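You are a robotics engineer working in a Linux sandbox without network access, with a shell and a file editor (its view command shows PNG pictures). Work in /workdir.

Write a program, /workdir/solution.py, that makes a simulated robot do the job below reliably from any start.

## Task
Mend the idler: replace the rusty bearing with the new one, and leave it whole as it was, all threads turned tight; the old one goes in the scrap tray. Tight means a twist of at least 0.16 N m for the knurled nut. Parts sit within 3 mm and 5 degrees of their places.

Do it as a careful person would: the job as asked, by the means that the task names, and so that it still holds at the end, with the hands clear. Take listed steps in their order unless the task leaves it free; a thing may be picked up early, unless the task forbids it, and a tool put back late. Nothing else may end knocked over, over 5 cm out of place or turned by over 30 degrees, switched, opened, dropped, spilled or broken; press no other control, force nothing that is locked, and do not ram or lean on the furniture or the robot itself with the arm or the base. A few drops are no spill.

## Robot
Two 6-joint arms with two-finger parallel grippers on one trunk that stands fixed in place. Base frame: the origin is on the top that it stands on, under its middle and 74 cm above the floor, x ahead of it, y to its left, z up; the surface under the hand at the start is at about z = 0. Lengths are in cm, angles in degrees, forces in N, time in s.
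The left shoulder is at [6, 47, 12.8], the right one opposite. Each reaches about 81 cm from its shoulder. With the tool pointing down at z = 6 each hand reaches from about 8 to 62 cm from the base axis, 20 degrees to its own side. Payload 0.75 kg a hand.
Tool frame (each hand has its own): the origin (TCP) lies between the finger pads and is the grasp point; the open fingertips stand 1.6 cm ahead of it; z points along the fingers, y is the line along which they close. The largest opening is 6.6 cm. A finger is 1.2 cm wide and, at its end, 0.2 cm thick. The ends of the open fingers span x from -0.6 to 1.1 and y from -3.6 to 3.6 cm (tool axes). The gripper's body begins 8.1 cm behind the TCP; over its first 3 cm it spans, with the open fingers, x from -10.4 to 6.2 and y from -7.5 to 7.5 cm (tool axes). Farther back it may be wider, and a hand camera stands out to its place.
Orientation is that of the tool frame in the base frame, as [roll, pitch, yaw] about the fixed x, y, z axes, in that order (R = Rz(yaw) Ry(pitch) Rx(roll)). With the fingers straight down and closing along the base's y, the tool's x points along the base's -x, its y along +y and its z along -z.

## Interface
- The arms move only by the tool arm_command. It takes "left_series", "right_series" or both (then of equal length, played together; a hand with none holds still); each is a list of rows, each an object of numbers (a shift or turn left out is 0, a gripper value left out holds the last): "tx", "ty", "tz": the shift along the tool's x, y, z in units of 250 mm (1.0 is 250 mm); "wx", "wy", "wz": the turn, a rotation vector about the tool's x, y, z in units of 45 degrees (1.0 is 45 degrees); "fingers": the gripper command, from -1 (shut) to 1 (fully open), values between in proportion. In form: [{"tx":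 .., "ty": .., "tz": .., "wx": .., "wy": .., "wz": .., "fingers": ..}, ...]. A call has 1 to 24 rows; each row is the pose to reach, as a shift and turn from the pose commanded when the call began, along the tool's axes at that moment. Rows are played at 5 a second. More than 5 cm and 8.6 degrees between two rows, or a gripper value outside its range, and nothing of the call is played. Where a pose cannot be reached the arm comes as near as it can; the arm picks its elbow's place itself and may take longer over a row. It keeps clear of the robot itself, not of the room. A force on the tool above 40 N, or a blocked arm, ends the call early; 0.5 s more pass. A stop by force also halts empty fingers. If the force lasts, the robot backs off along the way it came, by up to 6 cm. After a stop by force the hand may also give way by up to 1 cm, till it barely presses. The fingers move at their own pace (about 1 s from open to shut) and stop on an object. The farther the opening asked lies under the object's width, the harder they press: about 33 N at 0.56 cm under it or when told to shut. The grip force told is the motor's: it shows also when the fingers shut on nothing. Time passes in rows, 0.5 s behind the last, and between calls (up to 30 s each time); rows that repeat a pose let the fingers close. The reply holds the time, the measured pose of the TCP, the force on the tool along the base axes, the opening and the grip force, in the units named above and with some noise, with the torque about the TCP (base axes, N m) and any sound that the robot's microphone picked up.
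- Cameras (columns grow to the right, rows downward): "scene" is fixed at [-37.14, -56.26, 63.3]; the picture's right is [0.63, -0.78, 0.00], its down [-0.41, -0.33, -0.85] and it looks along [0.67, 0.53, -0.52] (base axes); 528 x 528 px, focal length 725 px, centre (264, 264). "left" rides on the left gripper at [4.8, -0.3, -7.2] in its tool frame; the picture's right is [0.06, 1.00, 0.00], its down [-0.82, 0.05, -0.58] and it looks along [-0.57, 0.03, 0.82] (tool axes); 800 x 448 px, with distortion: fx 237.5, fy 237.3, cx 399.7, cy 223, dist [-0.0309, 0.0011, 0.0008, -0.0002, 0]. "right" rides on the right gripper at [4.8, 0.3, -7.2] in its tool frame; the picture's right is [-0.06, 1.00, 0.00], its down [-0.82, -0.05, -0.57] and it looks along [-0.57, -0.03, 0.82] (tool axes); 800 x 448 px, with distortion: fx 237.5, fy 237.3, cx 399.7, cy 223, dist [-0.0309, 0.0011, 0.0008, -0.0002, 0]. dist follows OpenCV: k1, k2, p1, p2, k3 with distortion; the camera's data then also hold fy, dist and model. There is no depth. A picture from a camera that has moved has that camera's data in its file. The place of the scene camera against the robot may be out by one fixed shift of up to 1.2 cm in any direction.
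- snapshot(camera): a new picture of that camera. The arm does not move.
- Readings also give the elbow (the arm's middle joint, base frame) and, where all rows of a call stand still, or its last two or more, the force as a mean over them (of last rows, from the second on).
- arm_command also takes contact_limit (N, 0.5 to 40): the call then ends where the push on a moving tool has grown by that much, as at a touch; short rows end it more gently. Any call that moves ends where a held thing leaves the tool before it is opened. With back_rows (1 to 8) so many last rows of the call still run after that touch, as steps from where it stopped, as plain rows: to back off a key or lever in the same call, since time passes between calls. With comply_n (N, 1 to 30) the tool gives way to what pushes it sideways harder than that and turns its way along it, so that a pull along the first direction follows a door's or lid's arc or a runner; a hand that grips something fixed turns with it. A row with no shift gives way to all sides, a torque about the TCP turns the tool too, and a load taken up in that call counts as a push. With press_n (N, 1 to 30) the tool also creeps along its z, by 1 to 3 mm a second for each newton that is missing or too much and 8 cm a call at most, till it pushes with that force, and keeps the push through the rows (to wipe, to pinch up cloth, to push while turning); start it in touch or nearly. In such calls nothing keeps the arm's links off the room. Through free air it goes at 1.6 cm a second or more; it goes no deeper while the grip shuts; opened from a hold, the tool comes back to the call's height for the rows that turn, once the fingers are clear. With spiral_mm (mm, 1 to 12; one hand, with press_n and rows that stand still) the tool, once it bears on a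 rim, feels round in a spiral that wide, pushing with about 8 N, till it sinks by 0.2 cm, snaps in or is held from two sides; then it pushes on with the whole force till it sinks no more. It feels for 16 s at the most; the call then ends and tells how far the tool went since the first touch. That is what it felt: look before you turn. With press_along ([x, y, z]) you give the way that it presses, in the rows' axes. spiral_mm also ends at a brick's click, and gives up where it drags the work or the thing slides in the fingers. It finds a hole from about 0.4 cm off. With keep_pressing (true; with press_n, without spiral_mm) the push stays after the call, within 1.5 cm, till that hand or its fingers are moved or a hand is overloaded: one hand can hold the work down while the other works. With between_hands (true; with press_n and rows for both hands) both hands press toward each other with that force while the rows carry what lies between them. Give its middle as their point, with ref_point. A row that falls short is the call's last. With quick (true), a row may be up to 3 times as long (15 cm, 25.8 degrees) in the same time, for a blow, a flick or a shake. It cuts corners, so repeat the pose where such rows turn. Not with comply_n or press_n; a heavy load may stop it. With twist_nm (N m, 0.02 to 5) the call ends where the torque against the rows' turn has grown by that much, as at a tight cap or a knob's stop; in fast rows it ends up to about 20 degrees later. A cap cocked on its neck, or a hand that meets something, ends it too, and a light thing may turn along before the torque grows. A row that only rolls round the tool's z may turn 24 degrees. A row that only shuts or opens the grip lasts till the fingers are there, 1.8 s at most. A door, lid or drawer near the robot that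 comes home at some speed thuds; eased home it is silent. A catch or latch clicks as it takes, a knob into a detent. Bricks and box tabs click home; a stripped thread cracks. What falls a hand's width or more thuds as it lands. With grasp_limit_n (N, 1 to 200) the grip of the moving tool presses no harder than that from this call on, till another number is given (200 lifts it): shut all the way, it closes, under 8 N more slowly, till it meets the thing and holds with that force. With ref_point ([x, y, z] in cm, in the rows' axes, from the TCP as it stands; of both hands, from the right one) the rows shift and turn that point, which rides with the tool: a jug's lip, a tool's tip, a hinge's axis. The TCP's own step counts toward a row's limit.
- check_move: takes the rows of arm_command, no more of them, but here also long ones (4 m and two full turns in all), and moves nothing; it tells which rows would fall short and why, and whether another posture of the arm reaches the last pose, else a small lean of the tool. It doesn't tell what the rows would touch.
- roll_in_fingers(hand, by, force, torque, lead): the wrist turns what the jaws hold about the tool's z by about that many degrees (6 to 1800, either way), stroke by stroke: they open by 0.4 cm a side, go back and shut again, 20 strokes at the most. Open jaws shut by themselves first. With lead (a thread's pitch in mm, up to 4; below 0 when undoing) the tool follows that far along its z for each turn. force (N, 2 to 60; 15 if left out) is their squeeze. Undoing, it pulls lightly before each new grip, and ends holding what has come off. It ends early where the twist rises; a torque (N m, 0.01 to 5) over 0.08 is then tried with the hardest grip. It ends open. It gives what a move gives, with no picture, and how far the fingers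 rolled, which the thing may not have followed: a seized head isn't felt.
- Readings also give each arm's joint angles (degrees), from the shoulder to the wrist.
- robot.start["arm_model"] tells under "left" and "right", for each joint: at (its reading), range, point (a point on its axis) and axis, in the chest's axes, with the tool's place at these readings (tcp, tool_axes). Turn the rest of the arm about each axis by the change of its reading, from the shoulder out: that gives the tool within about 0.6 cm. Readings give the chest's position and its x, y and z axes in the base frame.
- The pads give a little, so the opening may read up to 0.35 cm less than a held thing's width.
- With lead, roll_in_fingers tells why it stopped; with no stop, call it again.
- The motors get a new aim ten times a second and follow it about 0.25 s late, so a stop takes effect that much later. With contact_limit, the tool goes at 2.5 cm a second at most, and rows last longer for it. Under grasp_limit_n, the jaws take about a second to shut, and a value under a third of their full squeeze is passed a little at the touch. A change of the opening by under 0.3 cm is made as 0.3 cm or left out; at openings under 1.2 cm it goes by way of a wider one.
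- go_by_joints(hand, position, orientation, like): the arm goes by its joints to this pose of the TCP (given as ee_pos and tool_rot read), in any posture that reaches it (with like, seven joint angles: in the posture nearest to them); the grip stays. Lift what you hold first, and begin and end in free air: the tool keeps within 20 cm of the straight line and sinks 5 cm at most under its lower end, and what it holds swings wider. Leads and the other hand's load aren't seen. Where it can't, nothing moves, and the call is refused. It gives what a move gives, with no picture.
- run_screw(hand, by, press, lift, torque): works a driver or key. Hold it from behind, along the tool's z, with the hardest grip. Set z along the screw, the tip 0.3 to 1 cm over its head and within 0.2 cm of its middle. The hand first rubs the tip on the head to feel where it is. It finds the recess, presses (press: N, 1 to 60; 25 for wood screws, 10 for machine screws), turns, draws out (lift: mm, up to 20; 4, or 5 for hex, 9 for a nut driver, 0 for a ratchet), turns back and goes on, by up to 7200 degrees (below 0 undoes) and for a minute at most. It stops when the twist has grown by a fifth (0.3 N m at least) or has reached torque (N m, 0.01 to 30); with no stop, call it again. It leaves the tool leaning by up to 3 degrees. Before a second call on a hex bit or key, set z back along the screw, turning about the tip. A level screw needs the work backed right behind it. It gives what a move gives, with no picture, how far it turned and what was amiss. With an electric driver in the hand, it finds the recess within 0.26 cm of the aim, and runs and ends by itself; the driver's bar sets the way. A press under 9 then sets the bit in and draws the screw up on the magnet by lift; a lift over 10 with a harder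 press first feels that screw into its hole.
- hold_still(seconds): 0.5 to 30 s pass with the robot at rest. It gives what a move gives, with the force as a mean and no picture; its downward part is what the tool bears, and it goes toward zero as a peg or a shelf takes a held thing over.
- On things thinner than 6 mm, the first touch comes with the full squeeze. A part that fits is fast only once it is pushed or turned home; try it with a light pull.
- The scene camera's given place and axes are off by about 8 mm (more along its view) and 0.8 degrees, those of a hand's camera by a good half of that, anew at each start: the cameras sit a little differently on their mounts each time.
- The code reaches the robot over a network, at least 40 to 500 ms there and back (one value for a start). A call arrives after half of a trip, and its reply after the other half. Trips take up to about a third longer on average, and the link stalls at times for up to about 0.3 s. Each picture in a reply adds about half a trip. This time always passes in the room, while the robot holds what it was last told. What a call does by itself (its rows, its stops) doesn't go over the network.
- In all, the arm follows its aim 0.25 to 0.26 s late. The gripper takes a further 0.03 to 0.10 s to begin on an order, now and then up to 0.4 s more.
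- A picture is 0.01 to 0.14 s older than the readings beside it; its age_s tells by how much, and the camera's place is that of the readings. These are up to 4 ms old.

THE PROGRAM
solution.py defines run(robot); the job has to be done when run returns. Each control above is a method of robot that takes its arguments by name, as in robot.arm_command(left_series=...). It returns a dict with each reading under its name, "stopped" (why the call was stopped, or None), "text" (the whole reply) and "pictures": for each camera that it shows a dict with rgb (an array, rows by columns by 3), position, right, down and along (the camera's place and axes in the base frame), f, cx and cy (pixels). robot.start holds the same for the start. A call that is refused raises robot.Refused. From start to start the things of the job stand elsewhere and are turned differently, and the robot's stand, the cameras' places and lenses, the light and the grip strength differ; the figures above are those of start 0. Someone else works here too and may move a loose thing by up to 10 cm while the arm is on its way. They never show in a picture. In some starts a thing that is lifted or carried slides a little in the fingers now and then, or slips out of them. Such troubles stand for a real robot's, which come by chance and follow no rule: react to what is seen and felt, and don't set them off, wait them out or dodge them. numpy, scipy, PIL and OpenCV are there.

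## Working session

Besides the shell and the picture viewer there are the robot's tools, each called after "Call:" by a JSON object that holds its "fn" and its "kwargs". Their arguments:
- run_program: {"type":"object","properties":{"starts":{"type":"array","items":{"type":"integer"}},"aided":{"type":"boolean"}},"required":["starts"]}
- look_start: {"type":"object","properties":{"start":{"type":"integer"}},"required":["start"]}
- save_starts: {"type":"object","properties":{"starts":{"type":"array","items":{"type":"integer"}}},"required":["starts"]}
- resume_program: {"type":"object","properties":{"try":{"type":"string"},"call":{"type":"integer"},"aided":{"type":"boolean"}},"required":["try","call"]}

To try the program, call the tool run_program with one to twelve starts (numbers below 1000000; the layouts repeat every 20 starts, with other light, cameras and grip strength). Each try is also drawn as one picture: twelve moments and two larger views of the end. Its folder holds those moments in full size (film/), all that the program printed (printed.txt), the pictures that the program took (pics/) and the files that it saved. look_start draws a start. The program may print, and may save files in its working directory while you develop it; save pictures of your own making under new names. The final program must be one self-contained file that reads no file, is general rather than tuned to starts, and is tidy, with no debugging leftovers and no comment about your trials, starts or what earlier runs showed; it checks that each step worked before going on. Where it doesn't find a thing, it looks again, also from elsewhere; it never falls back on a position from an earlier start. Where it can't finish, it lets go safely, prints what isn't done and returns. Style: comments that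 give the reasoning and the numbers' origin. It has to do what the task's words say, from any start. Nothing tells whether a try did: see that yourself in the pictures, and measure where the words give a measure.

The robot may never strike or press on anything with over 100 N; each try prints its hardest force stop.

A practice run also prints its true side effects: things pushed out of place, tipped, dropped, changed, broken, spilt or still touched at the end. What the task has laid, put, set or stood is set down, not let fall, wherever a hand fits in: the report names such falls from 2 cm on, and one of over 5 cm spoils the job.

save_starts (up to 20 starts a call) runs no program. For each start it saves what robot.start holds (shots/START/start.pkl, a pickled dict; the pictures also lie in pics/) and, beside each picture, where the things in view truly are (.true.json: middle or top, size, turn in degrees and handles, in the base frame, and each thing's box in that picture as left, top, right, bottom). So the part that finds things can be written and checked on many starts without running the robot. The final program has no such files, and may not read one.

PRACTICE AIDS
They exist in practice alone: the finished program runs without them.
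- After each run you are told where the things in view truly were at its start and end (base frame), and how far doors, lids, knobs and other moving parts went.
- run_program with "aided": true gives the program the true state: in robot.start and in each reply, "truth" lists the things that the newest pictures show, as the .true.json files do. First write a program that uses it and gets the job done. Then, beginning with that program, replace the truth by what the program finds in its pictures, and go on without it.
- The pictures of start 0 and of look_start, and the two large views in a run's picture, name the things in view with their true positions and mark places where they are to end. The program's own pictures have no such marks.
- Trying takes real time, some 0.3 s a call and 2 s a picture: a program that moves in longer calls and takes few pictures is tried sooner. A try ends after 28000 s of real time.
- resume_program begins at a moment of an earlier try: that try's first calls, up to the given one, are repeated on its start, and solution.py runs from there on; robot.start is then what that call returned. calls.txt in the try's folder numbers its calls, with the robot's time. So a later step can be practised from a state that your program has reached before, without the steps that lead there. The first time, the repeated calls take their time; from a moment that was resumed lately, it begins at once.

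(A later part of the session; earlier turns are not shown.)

Call:
{"fn": "run_program", "kwargs": {"starts": [110,105,114,118,123,122,125,126,128,129,131,135], "aided": true}}

```text
start 110: the program ran to its end; ended at 928 s after 558 calls; force stops 0; side effects: none; picture: runs/031_start110/film.png
truly, at the start (base frame, cm): idler bracket middle [26.4, 3.2, 5.5], turned -101.0 degrees; new bearing middle [24.0, 37.5, 1.2], turned 123.0 degrees; step pulley middle [26.4, 3.2, 6.4], turned -101.0 degrees; flanged bush middle [26.4, 3.2, 8.4], turned -101.0 degrees; end washer middle [26.4, 3.2, 9.9], turned -101.0 degrees; knurled nut middle [26.4, 3.2, 10.9], turned -101.0 degrees; scrap top [39.4, -20.9, 0.4], turned -62.0 degrees; pulley leaflet middle [52.5, 16.0, 13.3], turned -83.0 degrees; scrap tray middle [39.4, -20.9, 1.3], turned -62.0 degrees; spares board middle [28.1, 42.1, 0.8], turned -64.0 degrees
truly, at the end (base frame, cm): idler bracket middle [26.4, 3.2, 5.5], turned -101.0 degrees; step pulley middle [26.4, 3.2, 6.4], turned -101.0 degrees; end washer middle [26.4, 3.2, 9.9], turned -101.0 degrees; knurled nut middle [26.4, 3.2, 10.9], turned 65.0 degrees; rusty bearing middle [39.5, -20.8, 1.0], turned -30.0 degrees; scrap top [39.4, -20.9, 0.4], turned -62.0 degrees; spares board middle [28.1, 42.1, 0.8], turned -64.0 degrees; scrap tray middle [39.4, -20.9, 1.3], turned -62.0 degrees; pulley leaflet middle [52.5, 16.0, 13.3], turned -83.0 degrees
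survey@0 nutoff@32 stackoff@122 scrap@185 newon@279 stackon@395 nuton@452 rest@556 DONE 558 928.2 left wall 1543 cpu 12

start 105: the program ran to its end; ended at 1059 s after 568 calls; force stops 0; side effects: none; picture: runs/031_start105/film.png
truly, at the start (base frame, cm): idler bracket middle [41.0, 4.7, 5.5], turned -57.0 degrees; new bearing middle [38.3, 35.3, 1.5], turned -165.0 degrees; step pulley middle [41.0, 4.7, 6.4], turned -57.0 degrees; flanged bush middle [41.0, 4.7, 8.4], turned -57.0 degrees; end washer middle [41.0, 4.7, 9.9], turned -57.0 degrees; knurled nut middle [41.0, 4.7, 10.9], turned -57.0 degrees; scrap top [42.2, -27.1, 0.4], turned -122.0 degrees; scrap tray middle [42.2, -27.1, 1.3], turned -122.0 degrees; spares board middle [38.6, 37.6, 0.8], turned -123.0 degrees; pulley leaflet middle [62.3, 1.2, 13.3], turned -87.0 degrees
truly, at the end (base frame, cm): idler bracket middle [40.8, 4.9, 5.5], turned -57.0 degrees; step pulley middle [40.8, 4.9, 6.4], turned -55.0 degrees; flanged bush middle [40.8, 4.9, 8.4], turned -55.0 degrees; end washer middle [40.8, 4.9, 9.9], turned -55.0 degrees; knurled nut middle [47.8, 1.7, 2.4], turned 10.0 degrees; rusty bearing middle [42.2, -27.2, 1.0], turned -174.0 degrees; scrap top [42.2, -27.1, 0.4], turned -122.0 degrees; pulley leaflet middle [62.3, 1.2, 13.3], turned -87.0 degrees; scrap tray middle [42.2, -27.1, 1.3], turned -122.0 degrees; spares board middle [38.6, 37.6, 0.8], turned -123.0 degrees
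survey@0 nutoff@33 stackoff@127 scrap@173 newon@287 stackon@362 nuton@411 [480: the jaws missed the nut] [515: the left arm cannot reach [49.  1.  2.]] [542: the nut was not found] [555: the left arm cannot reach [49.  1.  2.]] [568: the left arm cannot reach [49.  1.  2.]] FAILED 568 Trouble('the left arm cannot reach [49.  1.  2.]')

start 114: the program ran to its end; ended at 843 s after 478 calls; force stops 0; side effects: none; picture: runs/031_start114/film.png
truly, at the start (base frame, cm): idler bracket middle [12.7, 17.8, 5.5], turned -93.0 degrees; new bearing middle [26.8, 27.8, 1.5], turned 9.0 degrees; step pulley middle [12.7, 17.8, 6.4], turned -93.0 degrees; end washer middle [12.7, 17.8, 9.9], turned -93.0 degrees; knurled nut middle [12.7, 17.8, 10.9], turned -93.0 degrees; scrap top [16.7, -29.8, 0.4], turned -92.0 degrees; spares board middle [26.6, 35.3, 0.8], turned -117.0 degrees; scrap tray middle [16.7, -29.8, 1.3], turned -92.0 degrees
truly, at the end (base frame, cm): idler bracket middle [12.7, 17.9, 5.5], turned -92.0 degrees; step pulley middle [12.8, 17.9, 6.4], turned -92.0 degrees; end washer middle [12.7, 17.9, 9.9], turned -92.0 degrees; knurled nut middle [12.7, 17.9, 10.9], turned 69.0 degrees; rusty bearing middle [16.8, -29.7, 1.0], turned -36.0 degrees; scrap top [16.7, -29.8, 0.4], turned -92.0 degrees; spares board middle [26.6, 35.3, 0.8], turned -117.0 degrees; scrap tray middle [16.7, -29.8, 1.3], turned -92.0 degrees; pulley leaflet middle [38.7, -7.4, 13.3], turned -96.0 degrees
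survey@0 nutoff@32 stackoff@111 scrap@157 newon@255 stackon@319 nuton@375 rest@477 DONE 478 842.7 left wall 1426 cpu 11

start 118: the program ran to its end; ended at 880 s after 557 calls; force stops 0; side effects: none; picture: runs/031_start118/film.png
truly, at the start (base frame, cm): idler bracket middle [24.7, -1.2, 5.5], turned -115.0 degrees; new bearing middle [25.1, 44.0, 1.3], turned 8.0 degrees; step pulley middle [24.7, -1.2, 6.4], turned -115.0 degrees; flanged bush middle [24.7, -1.2, 8.4], turned -115.0 degrees; end washer middle [24.7, -1.2, 9.9], turned -115.0 degrees; knurled nut middle [24.7, -1.2, 10.9], turned -115.0 degrees; scrap top [31.2, -24.5, 0.4], turned -75.0 degrees; pulley leaflet middle [49.3, 0.0, 13.3], turned -86.0 degrees; scrap tray middle [31.2, -24.5, 1.3], turned -75.0 degrees; spares board middle [28.6, 37.5, 0.8], turned -69.0 degrees
truly, at the end (base frame, cm): idler bracket middle [24.7, -1.2, 5.5], turned -115.0 degrees; new bearing middle [24.6, -1.2, 3.4], turned -37.0 degrees; step pulley middle [24.7, -1.2, 6.4], turned -115.0 degrees; flanged bush middle [24.7, -1.2, 8.4], turned -115.0 degrees; end washer middle [24.7, -1.1, 9.9], turned -116.0 degrees; knurled nut middle [24.7, -1.2, 10.9], turned 53.0 degrees; rusty bearing middle [31.4, -24.3, 1.0], turned -154.0 degrees; scrap top [31.2, -24.5, 0.4], turned -75.0 degrees; spares board middle [28.6, 37.5, 0.8], turned -69.0 degrees; scrap tray middle [31.2, -24.5, 1.3], turned -75.0 degrees; pulley leaflet middle [49.3, 0.0, 13.3], turned -86.0 degrees
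survey@0 nutoff@32 stackoff@125 scrap@183 newon@227 stackon@375 nuton@437 rest@555 DONE 557 879.7 right wall 1465 cpu 12

start 123: the program ran to its end; ended at 874 s after 538 calls; force stops 0; side effects: none; picture: runs/031_start123/film.png
truly, at the start (base frame, cm): idler bracket middle [22.4, 7.9, 5.5], turned -56.0 degrees; new bearing middle [32.6, 45.9, 1.5], turned -29.0 degrees; step pulley middle [22.4, 7.9, 6.4], turned -56.0 degrees; end washer middle [22.4, 7.9, 9.9], turned -56.0 degrees; knurled nut middle [22.4, 7.9, 10.9], turned -56.0 degrees; scrap top [33.0, -22.7, 0.4], turned -112.0 degrees; scrap tray middle [33.0, -22.7, 1.3], turned -112.0 degrees; pulley leaflet middle [55.3, -0.3, 13.3], turned -87.0 degrees; spares board middle [30.2, 42.8, 0.8], turned -114.0 degrees
truly, at the end (base frame, cm): idler bracket middle [22.4, 7.9, 5.5], turned -56.0 degrees; step pulley middle [22.4, 7.9, 6.4], turned 15.0 degrees; end washer middle [22.4, 8.0, 9.9], turned 23.0 degrees; knurled nut middle [22.4, 7.9, 10.9], turned 99.0 degrees; rusty bearing middle [33.2, -22.8, 1.0], turned -137.0 degrees; scrap top [33.0, -22.7, 0.4], turned -112.0 degrees; spares board middle [30.2, 42.8, 0.8], turned -114.0 degrees; scrap tray middle [33.0, -22.7, 1.3], turned -112.0 degrees
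survey@0 nutoff@32 stackoff@114 [145: the pulley slipped out of the left hand] scrap@187 newon@289 stackon@367 nuton@435 rest@537 DONE 538 873.5 left wall 1403 cpu 12

start 122: the program ran to its end; ended at 928 s after 538 calls; force stops 0; side effects: none; picture: runs/031_start122/film.png
truly, at the start (base frame, cm): idler bracket middle [19.1, -6.1, 5.5], turned -112.0 degrees; new bearing middle [27.9, 32.7, 1.5], turned 116.0 degrees; step pulley middle [19.1, -6.1, 6.4], turned -112.0 degrees; flanged bush middle [19.1, -6.1, 8.4], turned -112.0 degrees; end washer middle [19.1, -6.1, 9.9], turned -112.0 degrees; knurled nut middle [19.1, -6.1, 10.9], turned -112.0 degrees; scrap top [23.8, -25.4, 0.4], turned -63.0 degrees; spares board middle [27.3, 38.4, 0.8], turned -67.0 degrees; scrap tray middle [23.8, -25.4, 1.3], turned -63.0 degrees
truly, at the end (base frame, cm): idler bracket middle [19.1, -6.0, 5.5], turned -112.0 degrees; new bearing middle [19.1, -6.0, 3.4], turned 147.0 degrees; step pulley middle [19.1, -6.0, 6.4], turned -112.0 degrees; flanged bush middle [19.1, -6.0, 8.4], turned -112.0 degrees; end washer middle [19.1, -6.0, 9.9], turned -111.0 degrees; knurled nut middle [19.1, -6.0, 10.9], turned 53.0 degrees; rusty bearing middle [24.2, -25.2, 1.0], turned -147.0 degrees; scrap top [23.8, -25.4, 0.4], turned -63.0 degrees; spares board middle [27.3, 38.4, 0.8], turned -67.0 degrees; scrap tray middle [23.8, -25.4, 1.3], turned -63.0 degrees; pulley leaflet middle [45.4, 4.1, 13.3], turned -94.0 degrees
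survey@0 nutoff@32 stackoff@126 scrap@181 newon@234 stackon@346 nuton@421 rest@536 DONE 538 928.0 right wall 1530 cpu 12

start 125: the program ran to its end; ended at 1005 s after 560 calls; force stops 1, the hardest at 40 N; side effects: none; picture: runs/031_start125/film.png
truly, at the start (base frame, cm): idler bracket middle [41.0, 4.7, 5.5], turned -57.0 degrees; new bearing middle [38.3, 35.3, 1.5], turned -165.0 degrees; step pulley middle [41.0, 4.7, 6.4], turned -57.0 degrees; end washer middle [41.0, 4.7, 9.9], turned -57.0 degrees; knurled nut middle [41.0, 4.7, 10.9], turned -57.0 degrees; scrap top [42.2, -27.1, 0.4], turned -122.0 degrees; spares board middle [38.6, 37.6, 0.8], turned -123.0 degrees; scrap tray middle [42.2, -27.1, 1.3], turned -122.0 degrees; pulley leaflet middle [62.3, 1.2, 13.3], turned -87.0 degrees
truly, at the end (base frame, cm): idler bracket middle [41.0, 4.7, 5.5], turned -55.0 degrees; step pulley middle [41.0, 4.7, 6.4], turned -50.0 degrees; flanged bush middle [41.0, 4.7, 8.4], turned -50.0 degrees; end washer middle [41.1, 4.7, 9.9], turned -50.0 degrees; knurled nut middle [41.0, 4.7, 10.9], turned -107.0 degrees; rusty bearing middle [42.2, -27.2, 1.0], turned -170.0 degrees; scrap top [42.2, -27.1, 0.4], turned -122.0 degrees; spares board middle [38.6, 37.6, 0.8], turned -123.0 degrees; scrap tray middle [42.2, -27.1, 1.3], turned -122.0 degrees
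survey@0 nutoff@33 stackoff@143 scrap@204 newon@292 stackon@368 nuton@440 rest@558 DONE 560 1004.7 left wall 1702 cpu 12

start 126: the program ran to its end; ended at 1021 s after 509 calls; force stops 0; side effects: none; picture: runs/031_start126/film.png
truly, at the start (base frame, cm): idler bracket middle [23.3, 1.7, 5.5], turned -159.0 degrees; new bearing middle [34.4, 37.9, 1.5], turned -13.0 degrees; step pulley middle [23.3, 1.7, 6.4], turned -159.0 degrees; flanged bush middle [23.3, 1.7, 8.4], turned -159.0 degrees; end washer middle [23.3, 1.7, 9.9], turned -159.0 degrees; knurled nut middle [23.3, 1.7, 10.9], turned -159.0 degrees; scrap top [29.8, -23.5, 0.4], turned -92.0 degrees; scrap tray middle [29.8, -23.5, 1.3], turned -92.0 degrees; pulley leaflet middle [49.3, -1.4, 13.3], turned -89.0 degrees; spares board middle [30.0, 36.5, 0.8], turned -91.0 degrees
truly, at the end (base frame, cm): idler bracket middle [23.3, 1.8, 5.5], turned -159.0 degrees; step pulley middle [23.3, 1.8, 6.4], turned -159.0 degrees; flanged bush middle [23.3, 1.8, 8.4], turned -159.0 degrees; end washer middle [23.3, 1.8, 9.9], turned -159.0 degrees; knurled nut middle [23.3, 1.8, 10.9], turned 18.0 degrees; rusty bearing middle [30.1, -23.4, 1.0], turned 98.0 degrees; scrap top [29.8, -23.5, 0.4], turned -92.0 degrees; spares board middle [30.0, 36.5, 0.8], turned -91.0 degrees; scrap tray middle [29.8, -23.5, 1.3], turned -92.0 degrees; pulley leaflet middle [49.3, -1.4, 13.3], turned -89.0 degrees
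survey@0 nutoff@32 stackoff@111 scrap@168 newon@272 stackon@338 nuton@390 rest@507 DONE 509 1020.4 left wall 1633 cpu 11

start 128: the program ran to its end; ended at 944 s after 475 calls; force stops 0; side effects: none; picture: runs/031_start128/film.png
truly, at the start (base frame, cm): idler bracket middle [23.5, 17.2, 5.5], turned -132.0 degrees; new bearing middle [32.3, 39.9, 1.5], turned 58.0 degrees; step pulley middle [23.5, 17.2, 6.4], turned -132.0 degrees; flanged bush middle [23.5, 17.2, 8.4], turned -132.0 degrees; end washer middle [23.5, 17.2, 9.9], turned -132.0 degrees; knurled nut middle [23.5, 17.2, 10.9], turned -132.0 degrees; scrap top [28.0, -22.1, 0.4], turned -114.0 degrees; spares board middle [31.3, 35.6, 0.8], turned -99.0 degrees; pulley leaflet middle [49.6, 12.8, 13.3], turned -92.0 degrees; scrap tray middle [28.0, -22.1, 1.3], turned -114.0 degrees
truly, at the end (base frame, cm): idler bracket middle [23.5, 17.2, 5.5], turned -132.0 degrees; step pulley middle [23.6, 17.2, 6.4], turned -131.0 degrees; end washer middle [23.5, 17.2, 9.9], turned -131.0 degrees; knurled nut middle [23.5, 17.2, 10.9], turned 42.0 degrees; rusty bearing middle [28.2, -22.3, 1.0], turned 144.0 degrees; scrap top [28.0, -22.1, 0.4], turned -114.0 degrees; spares board middle [31.3, 35.6, 0.8], turned -99.0 degrees; scrap tray middle [28.0, -22.1, 1.3], turned -114.0 degrees; pulley leaflet middle [49.6, 12.8, 13.3], turned -92.0 degrees
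survey@0 nutoff@33 stackoff@113 scrap@157 newon@242 stackon@308 nuton@369 rest@474 DONE 475 943.5 left wall 1492 cpu 11

start 129: the program ran to its end; ended at 924 s after 504 calls; force stops 0; side effects: none; picture: runs/031_start129/film.png
truly, at the start (base frame, cm): idler bracket middle [27.1, 15.8, 5.5], turned -76.0 degrees; new bearing middle [26.1, 34.3, 1.1], turned 41.0 degrees; step pulley middle [27.1, 15.8, 6.4], turned -76.0 degrees; flanged bush middle [27.1, 15.8, 8.4], turned -76.0 degrees; end washer middle [27.1, 15.8, 9.9], turned -76.0 degrees; knurled nut middle [27.1, 15.8, 10.9], turned -76.0 degrees; scrap top [25.8, -20.1, 0.4], turned -112.0 degrees; spares board middle [28.0, 42.4, 0.8], turned -87.0 degrees; pulley leaflet middle [47.0, 11.0, 13.3], turned -93.0 degrees; scrap tray middle [25.8, -20.1, 1.3], turned -112.0 degrees
truly, at the end (base frame, cm): idler bracket middle [27.0, 15.8, 5.5], turned -76.0 degrees; step pulley middle [27.0, 15.7, 6.4], turned -76.0 degrees; flanged bush middle [27.0, 15.7, 8.4], turned -76.0 degrees; end washer middle [27.1, 15.8, 10.0], turned -76.0 degrees; knurled nut middle [27.0, 15.8, 10.9], turned 70.0 degrees; rusty bearing middle [25.8, -20.2, 1.0], turned 170.0 degrees; scrap top [25.8, -20.1, 0.4], turned -112.0 degrees; spares board middle [28.0, 42.4, 0.8], turned -87.0 degrees; pulley leaflet middle [47.0, 11.0, 13.3], turned -93.0 degrees; scrap tray middle [25.8, -20.1, 1.3], turned -112.0 degrees
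survey@0 nutoff@35 stackoff@114 scrap@159 newon@253 stackon@331 nuton@400 rest@503 DONE 504 924.3 left wall 1590 cpu 11

start 131: the program ran to its end; ended at 984 s after 512 calls; force stops 0; side effects: none; picture: runs/031_start131/film.png
truly, at the start (base frame, cm): idler bracket middle [23.7, 5.9, 5.5], turned -80.0 degrees; new bearing middle [36.2, 37.6, 1.5], turned 79.0 degrees; step pulley middle [23.7, 5.9, 6.4], turned -80.0 degrees; flanged bush middle [23.7, 5.9, 8.4], turned -80.0 degrees; end washer middle [23.7, 5.9, 9.9], turned -80.0 degrees; knurled nut middle [23.7, 5.9, 10.9], turned -80.0 degrees; scrap top [37.9, -28.4, 0.4], turned -99.0 degrees; pulley leaflet middle [54.4, 17.0, 13.3], turned -89.0 degrees; scrap tray middle [37.9, -28.4, 1.3], turned -99.0 degrees; spares board middle [33.9, 34.7, 0.8], turned -88.0 degrees
truly, at the end (base frame, cm): idler bracket middle [23.7, 5.9, 5.5], turned -80.0 degrees; step pulley middle [23.7, 5.9, 6.4], turned -80.0 degrees; flanged bush middle [23.7, 5.9, 8.4], turned -80.0 degrees; end washer middle [23.7, 5.9, 9.9], turned -80.0 degrees; knurled nut middle [23.7, 5.9, 10.9], turned 92.0 degrees; rusty bearing middle [38.1, -28.2, 1.0], turned 172.0 degrees; scrap top [37.9, -28.4, 0.4], turned -99.0 degrees; spares board middle [33.9, 34.7, 0.8], turned -88.0 degrees; scrap tray middle [37.9, -28.4, 1.3], turned -99.0 degrees; pulley leaflet middle [54.4, 17.0, 13.3], turned -89.0 degrees
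survey@0 nutoff@32 stackoff@127 scrap@178 newon@266 stackon@333 nuton@398 rest@510 DONE 512 983.7 left wall 1645 cpu 11

start 135: the program ran to its end; ended at 986 s after 532 calls; force stops 0; side effects: none; picture: runs/031_start135/film.png
truly, at the start (base frame, cm): idler bracket middle [14.6, 2.6, 5.5], turned -87.0 degrees; new bearing middle [21.3, 28.9, 1.5], turned -85.0 degrees; step pulley middle [14.6, 2.6, 6.4], turned -87.0 degrees; flanged bush middle [14.6, 2.6, 8.4], turned -87.0 degrees; end washer middle [14.6, 2.6, 9.9], turned -87.0 degrees; knurled nut middle [14.6, 2.6, 10.9], turned -87.0 degrees; scrap top [22.7, -19.7, 0.4], turned -85.0 degrees; pulley leaflet middle [39.7, 12.6, 13.3], turned -94.0 degrees; scrap tray middle [22.7, -19.7, 1.3], turned -85.0 degrees; spares board middle [21.5, 35.7, 0.8], turned -128.0 degrees
truly, at the end (base frame, cm): idler bracket middle [14.6, 2.9, 5.5], turned -86.0 degrees; step pulley middle [14.6, 2.9, 6.4], turned -86.0 degrees; flanged bush middle [14.6, 2.9, 8.4], turned -86.0 degrees; end washer middle [14.6, 3.0, 9.9], turned -84.0 degrees; knurled nut middle [14.6, 2.9, 10.9], turned 86.0 degrees; rusty bearing middle [23.1, -19.4, 1.0], turned 119.0 degrees; scrap top [22.7, -19.7, 0.4], turned -85.0 degrees; spares board middle [21.5, 35.7, 0.8], turned -128.0 degrees; pulley leaflet middle [39.7, 12.6, 13.3], turned -94.0 degrees; scrap tray middle [22.7, -19.7, 1.3], turned -85.0 degrees
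survey@0 nutoff@32 stackoff@118 scrap@169 newon@262 stackon@352 nuton@413 rest@530 DONE 532 985.7 left wall 1632 cpu 11
```

```bash
cd /workdir && wc -l src/*.py && cat src/d_job.py | sed -n 1,420p
```

```text
  140 src/a_geo.py
  335 src/b_vis.py
  307 src/c_arm.py
  874 src/d_job.py
 1656 total


# ----------------------------------------------------------------- the bench

class Bench:
    """What lies where on the table, and how the hands look at it and move over it."""
    CELL, EXTENT = .5, 70  # the map of the table, centred on the robot

    def __init__(self, robot):
        self.arms = [Arm(robot, side) for side in SHOULDER]
        self.mounted = {part: part.seat for part in (OLD, STACK, NUT)}  # on the shaft, with their heights
        self.lying = {}  # loose parts, with their last known poses
        cells = int(2 * self.EXTENT / self.CELL) + 1
        self.wood, self.paper = np.zeros((2, cells, cells), bool)
        self.leaflet, self.walls = np.full((2, cells, cells), 99.)  # distances from them, below 0 behind them
        # The scene camera is a few cm out, which is enough to tell the hands where to look.
        scene = Picture(robot.start['pictures']['scene'])
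        self.scene_eye = scene.told[:3, 3]
        idler, self.tray, self.board = (self.spot_slab(scene, scene.told, (25, 0), *slab, 50)[0]
                                        for slab in ((PLATE, 'green'), (TRAY, 'red'), (BOARD, 'brown')))
        self.main, self.helper = self.by_distance(idler)
        self.main.expect_bracket(idler)

    def by_distance(self, M):
        return sorted(self.arms, key=lambda arm: arm.distance(M[:3, 3]))

    def in_reach(self, arm, M):
        """Within 61 cm of its shoulder a hand gets to the table leaning by 11 degrees at most."""
        return arm.distance(M[:3, 3]) < 61 or arm is self.by_distance(M)[0]

    # Keeping clear

    def cell(self, P):
        index = np.round((np.asarray(P)[..., :2] + self.EXTENT) / self.CELL).astype(int).clip(0, len(self.wood) - 1)
        return index[..., 1], index[..., 0]

    def chart(self, picture, camera):
        """Adds a picture to the map. The leaflet is a large pale patch where no view shows wood."""
        tones, seen, _ = picture.plan(inv(camera), 0, self.EXTENT, self.CELL)
        self.wood |= seen & painted(tones, 'wood')
        self.paper |= seen & painted(tones, 'grey') & (tones[0] > -.3)
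        card = cv2.morphologyEx(np.uint8(self.paper & ~self.wood), cv2.MORPH_CLOSE, np.ones((9, 9)))
        card = cv2.morphologyEx(card, cv2.MORPH_OPEN, np.ones((21, 21))) > 0
        if card.any():
            self.leaflet = (distance_transform_edt(~card) - distance_transform_edt(card)) * self.CELL

    def chart_walls(self):
        """A wall may stand wherever the wood ends, except toward the scene camera. The map is good to 2 cm."""
        wood = cv2.morphologyEx(np.uint8(self.wood), cv2.MORPH_OPEN, np.ones((9, 9)))
        table = max(cv2.findContours(wood, cv2.RETR_EXTERNAL, cv2.CHAIN_APPROX_SIMPLE)[0], key=cv2.contourArea)
        hull = cv2.convexHull(np.int32(np.vstack([table[:, 0], self.cell(self.scene_eye)[::-1]])))
        self.walls = distance_transform_edt(cv2.fillConvexPoly(0 * wood, hull, 1)) * self.CELL - 2

    def cylinders(self):
        """What stands on the plate, as (radius, from, to)."""
        return SHAFT + [(r, z + a, z + b) for part, z in self.mounted.items() for r, a, b in part.solid]

    def obstacles(self, but=None):
        """Rounded boxes as (frame, half length, half width, corner radius, top)."""
        bracket = self.main.bracket()
        boxes = [(np.eye(4), 0, 0, 6, 13)]  # the foot of the robot's post, and those of the arms
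        boxes += [(pose(None, at * [1, 1, 0]), 0, 0, 11, 14) for at in SHOULDER.values()]
        boxes += [(bracket, *PLATE[:2], 0, PLATE[2])] + [(bracket, 0, 0, r, top) for r, _, top in self.cylinders()]
        boxes += [(self.board, *BOARD[:2], 0, BOARD[2]), (self.board, 0, 0, *PEG)]
        boxes += [(self.tray @ pose(rz(90 * k)) @ pose(None, [TRAY[k % 2] - .2, 0, 0]), .2, TRAY[1 - k % 2], 0, TRAY[2])
                  for k in range(4)]
        for part, M in self.lying.items():
            if part is not but:
                boxes += [(pose(None, [*M[:2, 3], 0]), 0, 0, r, M[2, 3] + top) for r, _, top in part.solid]
        return boxes

    def clearance(self, P, boxes):
        """Distance from each point to the nearest obstacle."""
        # The leaflet, 27 cm high, leans back by half its height; a third is counted on.
        least = np.minimum(np.where(P[:, 2] < 29, self.leaflet[self.cell(P)] + P[:, 2] / 3, 99), self.walls[self.cell(P)])
        least = np.minimum(least, np.hypot(P[:, 0] + .27 * (P[:, 2] - 6), P[:, 1]) - 3.5)  # the post leans back too
        for frame, length, width, radius, top in boxes:
            beside = norm(np.maximum(np.abs(carry(inv(frame), P)[:, :2]) - [length, width], 0), axis=1) - radius
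            least = np.minimum(least, np.maximum(beside, P[:, 2] - top))
        return least

    @staticmethod
    def hand(opening):
        """Points on the hand, from the fingertips: fingers, rail, the housings at both sides, and wrist."""
        half = [(x, opening / 2 + out, z) for z, out, wide in ((0, .2, .5), (-1.5, 1, .9), (-3, 1.7, 1.4), (-6, 3.4, 2.2))
                for x in (-wide, wide)]
        half += [(x, y, -9.6) for x in (-3, 0, 3) for y in (2.5, 5, 7.5)]
        half += [(x, y, z) for x, z in ((-10.8, -9.6), (-8.5, -9.6), (-6, -9.6), (4, -7.5), (6, -7.5)) for y in (.8, 2.4)]
        half += [(x, y, z) for x, y in ((-5, 0), (-3.5, 3.5), (0, 5), (3.5, 3.5), (5, 0)) for z in (-15, -22)]
        return np.vstack([half, np.multiply(half, [1, -1, 1])])

    def room(self, arm, poses):
        """The least clearance of the hand and what it holds over these poses."""
        P = self.hand(arm.opening)
        if arm.part:
            P = np.vstack([P] + [carry(arm.held, circle(k * arm.part.solid[0][0], 0, 10)[0]) for k in (.3, 1)])
        return self.clearance(np.vstack([carry(M, P) for M in poses]), self.obstacles()).min()

    def go(self, arm, goal):
        """Up, across and down, no higher than it takes to clear everything."""
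        start, step = arm.tool(), 1.5 if arm.part else 3
        for z in np.arange(max(start[2, 3], goal[2, 3]), 60, 1.):
            ends = [arm.leaned_in(at_height(M, z)) for M in (start, goal)]
            if self.room(arm, arm.line(*ends, 1.5)) > 1 or z > 26:
                break
        stops = [start] + [M for M, end in zip(ends, (start, goal)) if z - end[2, 3] > .5] + [goal]
        arm.play([M for A, B in zip(stops, stops[1:]) for M in arm.line(A, B, step)])
        if norm(gap(arm.tool(), goal)[:3]) > .8 and not arm.stopped:
            arm.move(goal)
        if norm(gap(arm.tool(), goal)[:3]) > 2:
            raise Trouble(f'the {arm.side} arm did not get to {np.round(goal[:3, 3])}')

    def rest(self, arm):
        """Parks a hand higher than anything on the table and out of the other's way."""
        goal = pose(pointing_down(180), [35, .8 * SHOULDER[arm.side][1], 28])
        if norm(gap(arm.tool(), goal)[:3]) > 2:
            self.go(arm, goal)

    def free_place(self, radius, arms, spared=None):
        """A patch of bare wood of this radius, near the idler, that these arms reach upright."""
        bare = cv2.morphologyEx(np.uint8(self.wood), cv2.MORPH_CLOSE, np.ones((7, 7)))  # knots are wood too
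        P = np.array([[x, y, 0.] for x in range(50) for y in range(-45, 45)])
        boxes = [(*box[:4], 99) for box in self.obstacles()] + ([] if spared is None else [(spared, 0, 0, 4, 99)])
        room = np.minimum(distance_transform_edt(bare)[self.cell(P)] * self.CELL, self.clearance(P, boxes))
        from_shaft = norm(P - self.main.bracket()[:3, 3], axis=1)
        cost = 10 * np.maximum(radius - room, 0) + np.maximum(radius + 3 - room, 0) + np.abs(from_shaft - 17) / 4
        cost += 2 * np.maximum(13 - self.walls[self.cell(P)], 0)  # the hand sticks out by 11 cm
        for arm in arms:
            reach, limit = arm.distance(P), 54 if arm is self.main else 59
            cost += 5 * np.maximum(reach - limit, 0) + np.maximum(reach - 46, 0) / 3 + np.maximum(28 - reach, 0)
            cost += 50 * arm.behind_post(P)
        return pose(None, P[cost.argmin()])

    def parking_place(self, part, arm):
        """Room for a part and the fingers, sparing the place where the hands pass things over."""
        return self.free_place(part.solid[0][0] + 3, [arm], self.free_place(5, self.arms))

    # Looking

    def view(self, arm, place, back, height, swing=0):
        """Takes a picture from `back` beside a place and `height` above the table,
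        or from as near to that as the arm reaches and the hand has room."""
        for retreat, rise, turn in product((0, 6, 12), range(0, 30, 3), (0, 30, -30, 60, -60)):
            yaw = arm.heading(place) + swing + turn
            for out in back + retreat + np.array(sorted(range(-25, 40), key=abs)):
                # The picture begins 8 degrees behind the tool's axis, and the fingers 25 ahead of it.
                slant = azimuth([height + rise, out])
                axes = pointing_down(yaw, slant - np.clip(slant, 10, 18))
                goal = pose(axes, [*place[:2], height + rise] + rz(yaw) @ [out, 0, 0] - axes @ arm.lens()[:3, 3])
                if arm.reaches(goal, 3):
                    break
            if arm.reaches(goal, 3) and self.room(arm, [goal]) > 1.5 and not arm.behind_post(goal[:3, 3]):
                self.go(arm, goal)
                return arm.snap()
        raise Trouble(f'the {arm.side} hand has no view of {np.round(place)}')

    def sight(self, arm, moved=.03, picture=None):
        """Corrects the arm's pose against the bracket, and tells whether that was seen."""
        cylinders = self.cylinders()
        if arm.part is STACK:
            z = (arm.tool() @ arm.held)[2, 3]
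            cylinders += [(r, z + a, z + b) for r, a, b in STACK.solid]
        return arm.sight(picture or arm.snap(), cylinders, moved)

    def sight_widely(self, arm, picture, moved=0.):
        """The same, where the bracket may be some cm from where it is expected."""
        M = inv(arm.camera()) @ arm.bracket()
        slab, _ = find_slab(picture, M, PLATE, 'green', 14, range(-16, 17, 2))
        return arm.sight(picture, self.cylinders(), moved, M @ slab)

    @staticmethod
    def spot_slab(picture, camera, near, size, colour, half):
        """Pose and score of the plate, the board or the tray within `half` of a place."""
        around, cell = pose(None, [*near[:2], 0]), .5 if half > 30 else .3
        M, _ = find_slab(picture, inv(camera) @ around, size, colour, half, range(0, 180, 12), cell)
        fine, score = find_slab(picture, inv(camera) @ around @ M, size, colour, 13, range(-8, 9, 2))
        return around @ M @ fine, score

    def seek_slab(self, arm, first, size, colour, name):
        """Looks for a slab at `first`, then all over this arm's side of the table.
        One that is seen in full scores over 0.5, other things under 0.3."""
        side = np.sign(SHOULDER[arm.side][1])
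        for place in [first[:2, 3]] + [np.array([x, side * y]) for y in (30, 10) for x in (28, 12, 40)]:
            for _ in range(2):
                if arm.distance(place) > (85 if size is PLATE else 66):
                    break
                picture = self.view(arm, place, 9, 32)
                M, score = self.spot_slab(picture, arm.camera(), place, size, colour, 30)
                if score > .35 and norm(M[:2, 3] - place) < 7:
                    return picture, M
                if score < .2:
                    break
                place = M[:2, 3]
        raise Trouble(f'the {name} was not found')

    def find_bracket(self, arm):
        picture, M = self.seek_slab(arm, self.main.bracket(), PLATE, 'green', 'idler')
        arm.expect_bracket(M)
        return picture

    def locate_camera(self, arm):
        """Finds the camera's place on the gripper from the fingers, seen against bare wood."""
        for x, share in (20, .5), (14, .4), (28, .6), (24, .3):
            picture = self.view(arm, np.array([x, share * SHOULDER[arm.side][1]]), 6, 30)
            mount = fit_fingers(picture, arm.mount, arm.opening)
            if mount is not None:
                arm.mount = mount
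                return
        raise Trouble(f'the {arm.side} camera does not show the fingers')

    def calibrate(self, arm):
        """Three views of the bracket from different sides fix the arm's errors."""
        arm.release(6.6)
        self.locate_camera(arm)
        good = self.sight_widely(arm, self.find_bracket(arm))
        for swing in 40, -40, 0, 20, -20:
            picture = self.view(arm, arm.bracket()[:3, 3], 9, 26, swing)
            if self.sight_widely(arm, picture):
                self.chart(picture, arm.camera())
                good += 1
                if good == 3:
                    return
        raise Trouble(f'the {arm.side} hand could not be calibrated')

    def survey(self):
        """Calibrates both arms, finds the tray and the spare, and maps the table."""
        at_tray, at_board = self.by_distance(self.tray)
        self.rest(self.main)
        for arm in self.helper, self.main:
            self.calibrate(arm)
            if arm is self.helper:
                self.main.expect_bracket(arm.bracket())
            if arm is at_tray:
                picture, self.tray = self.seek_slab(arm, self.tray, TRAY, 'red', 'scrap tray')
            else:
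                picture, self.board = self.seek_slab(arm, self.board, BOARD, 'brown', 'spares board')
            self.chart(picture, arm.camera())
            self.chart(self.view(arm, np.array([16, SHOULDER[arm.side][1] / 3]), 6, 34), arm.camera())
            self.rest(arm)
        self.chart_walls()
        self.search(at_board, NEW, self.board[:3, 3])
        self.rest(at_board)
        self.main, self.helper = sorted(self.arms, key=lambda arm: arm.distance(arm.bracket()[:3, 3]))
        # Over the shaft the hand has to stay upright, however far that folds the arm.
        upright = self.main.on_shaft(18) @ pose(pointing_down(0))
        self.main.lean_back = max(self.main.lean_back, 2 - self.main.joints_for(upright)[1])

    def spot(self, picture, camera, part, near, half):
        """The pose of a part that lies within `half` of a place, or None."""
        around, top, fits = pose(None, [*near[:2], .4]), part.solid[0][2], []
        others = [M[:3, 3] for other, M in self.lying.items() if part not in (other, STACK)]
        for blob in find_blobs(picture, inv(camera) @ around, part, half):
            place = carry(around, blob)
            if self.leaflet[self.cell(place)] < -2 or any(norm(place - other) < 2 for other in others):
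                continue
            for guess in postures(part, place + [0, 0, top]):
                M, share = fit_part(picture, part, inv(camera) @ guess, (1, 1, .5, 15, 15, .01), .6)
                if -1.4 < upper_face(part, camera @ M)[2] - top < 2.2 and lean(camera @ M) < 50:
                    fits.append((share - lean(camera @ M) / 500, camera @ M))
        share, M = max(fits, key=lambda fit: fit[0], default=(0, None))
        return M if share > part.share else None

    def search(self, arm, part, near):
        """Looks for a part at a place from three sides, then in two rings around that."""
        looks = [(near, 24, 0), (near, 20, 50), (near, 20, -50)]
        looks += [(near + rz(yaw) @ [reach, 0, 0], 24, 0) for reach in (12, 24) for yaw in range(0, 360, 60)]
        for place, height, swing in looks:
            on_table = self.leaflet[self.cell(place)] > -3 and self.walls[self.cell(place)] > 2
            if on_table and 18 < arm.distance(place) < 72 and norm(place[:2]) > 6:
                M = self.spot(self.view(arm, place, 6, height, swing), arm.camera(), part, place, 16)
                if M is not None:
                    self.lying[part] = M
                    return M
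        raise Trouble(f'the {part.name} was not found')

    @staticmethod
    def refit(picture, camera, part, M, search):
        """Fits a part whose axis is known. Gives its pose and the share of its edges found."""
        M, share = fit_part(picture, part, inv(camera) @ M, (1, 1, .4, .3, .3, .01), search)
        return camera @ M, share

    def examine(self, arm, part, M):
        """A ring seen face-on doesn't show its slant, so it is viewed from two sides,
        and the axis that suits both pictures is taken. Gives None if it has gone."""
        face = upper_face(part, M)
        views = [(self.view(arm, face, 7, 13, swing), arm.camera()) for swing in (-45, 45)]
        flat = [guess for guess in postures(part, face) if lean(guess) < 1]  # preferred when in doubt
        fitted = [camera @ fit_part(picture, part, inv(camera) @ guess, (1, 1, .5, 15, 15, .01), .8)[0]
                  for picture, camera in views for guess in postures(part, face)]
        scores = []
        for k, option in enumerate(flat + fitted):
            fits = [self.refit(*view, part, option, .8) for view in views]
            scores.append((np.mean([share for _, share in fits]) + .06 * (k < len(flat)), k, fits[-1][0]))
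        share, _, M = max(scores)
        return M if share > .55 else None

    def washer_offset(self, picture, camera, M):
        """How far the washer is from its place on the pulley at M. None if the brass bush shows instead."""
        M = raised(self.refit(picture, camera, BARE_PULLEY, M, .5)[0], WASHER.seat - STACK.seat)
        washer, _ = self.refit(picture, camera, WASHER, M, 1.5)
        pixels = picture.project(carry(inv(camera) @ washer, circle(1.2, .4, 20)[0]))
        _, _, yellow = picture.tones(picture.sample(pixels[None]))
        return (washer - M)[:3, 3] if np.percentile(yellow, 70) < 0 else None  # steel has -0.4, brass 0.4

    @staticmethod
    def measure_held(arm, picture=None):
        """Where the part sits in the hand: it can slide along x and z, and swing about y."""
        picture, part = picture or arm.snap(), WHEN_HELD.get(arm.part, arm.part)
        if arm.part is not STACK:
            picture.blind[:] = 0  # its top is in front of the fingers
        M, share = fit_part(picture, part, inv(arm.lens()) @ arm.first_held, (.5, .05, .4, .7, 1.5, .01), .5)
        if share > .35:
            arm.held = arm.lens() @ M
        return share > .35

    def height_on_shaft(self, part, moved):
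        """The height of a part's underside on the shaft, or None if it isn't seen there."""
        arm, picture = self.main, self.main.snap()
        self.sight(arm, moved, picture)
        picture.blind[:] = 0
        fits = [fit_part(picture, part, inv(arm.camera()) @ arm.on_shaft(z), (.04, .04, .3, .5, .5, .01))
                for z in np.arange(part.seat, STUD_TOP + .2, .3)]
        M, share = max(fits, key=lambda fit: fit[1])
        return (arm.camera() @ M)[2, 3] if share > .4 else None


# ------------------------------------------------------------------- the job

class Job(Bench):
    """Each step works from whatever state it finds, so after a mishap it is simply run again."""
    FULL_GRIP = 200  # lifts the limit on the grip, which leaves about 33 N
    STACK_WEIGHT = 3.6  # N
    OVER_NUT = 13  # fingertips at this height pass over the whole idler
    ANY_YAW, SIDEWAYS = np.arange(-150, 151, 15), np.r_[-120:-59:15, 60:121:15]  # from the arm's heading
    STROKE, PITCH = 2 * ROLL_LIMIT, .125  # of the wrist, and of the stud's M8 thread
    TIGHT, WRIST_FRICTION = .16, .04  # N m

    # Picking up and setting down

    @staticmethod
    def grip_pose(part, M, yaw, tilt, aside):
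        """The tool's pose to grip a part at M, its axis `aside` from the fingertips' middle.
        A ring that isn't upright is taken by the middle of its rim."""
        axes, (_, low, high) = pointing_down(yaw, tilt), part.solid[0]
        if M[2, 2] > .99 or part is STACK:
            return pose(axes, carry(M, [0, 0, part.grip]) + rz(yaw) @ [aside, 0, 0])
        middle = carry(M, [0, 0, (low + high) / 2])
        return pose(axes, middle + axes[:, 2] * (.5 if lean(M) > 60 else .1))

    @staticmethod
    def holding_at(arm, place, yaw):
        """The tool's pose that holds the part with its underside at `place`, as upright as the reach allows."""
        M = arm.leaned_in(pose(rz(yaw), place) @ inv(arm.held)) @ arm.held
        return pose(M[:3, :3], place) @ inv(arm.held)

    def best_yaw(self, arm, part, yaws, tool_at, opening):
        """The yaw at which tool_at(yaw) has most room, and then the least roll. Where the
        hand has to lean to reach, the line that the jaws close along should stay level."""
        boxes, P = self.obstacles(part), self.hand(opening)

        def worth(yaw):
            M = arm.leaned_in(tool_at(yaw), 2)
            room, (bend, roll) = self.clearance(carry(M, P), boxes), np.abs(arm.joints_for(M)[4:])
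            return (np.minimum(room, 2.5).mean() * 8 + min(room.min(), 1.5) - roll / 150 - 9 * (roll > 150 or bend < 15)
                    - norm(gap(M, tool_at(yaw))[3:]) / 5 - 20 * abs(M[2, 1]))

        return max(yaws, key=worth)

    def grasp(self, arm, part, yaws, tilt=0., aside=0., play=1.6):
        """Grips a loose part at the best of these yaws, lifts it, and tells whether that worked.
        It may get moved, so it is looked at again at each stage of the way down."""
        M, opening = self.lying[part], part.width + play
        yaw = self.best_yaw(arm, part, yaws, lambda yaw: self.grip_pose(part, M, yaw, tilt, aside), opening)
        goal = arm.leaned_in(self.grip_pose(part, M, yaw, tilt, aside), 2)
        offset = goal[:3, 3] - M[:3, 3]
        arm.release(opening)
        self.go(arm, raised(goal, 5))
        for height in (5, 2.4, 0, 0):
            if height < 5:
                stage = raised(goal, height)
                arm.move(stage, .6)
                arm.settle(stage, *((.15, .3) if height else (.07, .12)))
            M, share = self.refit(arm.snap(), arm.camera(), part, M, .8 if height else .3)
            goal = pose(goal[:3, :3], M[:3, 3] + offset)
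            if share < .35 or (height == 0 and norm(gap(arm.tool(), goal)[:3]) < .17):
                break
        if share >= .35 and arm.grip(part, M, self.FULL_GRIP):
            arm.load = self.STACK_WEIGHT * (part is STACK)
            del self.lying[part]
            arm.rise(2, .5)
            self.measure_held(arm)
            return True
        arm.release(opening)
        arm.rise(4)
        return False

    def pick(self, arm, part, aside=0., tilt=0.):
        """One attempt to pick up a loose part, or to put right what a fall has done to it."""
        arm.release(5)
        M, play = self.search(arm, part, self.lying[part][:3, 3]), 1.6
        if not self.in_reach(arm, M):
            return
        yaws = arm.heading(M[:3, 3]) + (np.zeros(1) if tilt else self.ANY_YAW)
        if part is STACK and lean(M) > 4:
            return self.level_pulley(arm, M)
        if part is STACK:
            offset = self.washer_offset(self.view(arm, M[:3, 3], 4, 20), arm.camera(), M)
            if offset is None:
                return self.restack(arm, M)
            if norm(offset[:2]) > .2:  # jaws closing this way bring it near enough for the stud to centre it
                yaws, play = azimuth(offset) + np.array([-90, 90]), play + 2 * norm(offset[:2])
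        else:
            M = self.examine(arm, part, M)
            if M is None:
                return
            self.lying[part] = M
            if M[2, 2] < 0:
                return self.turn_nut_over(arm)
            if lean(M) > 8:  # it leans on something: close along the line it rocks on
                yaws = azimuth(M[:2, 2]) + np.array([0, 180])
```

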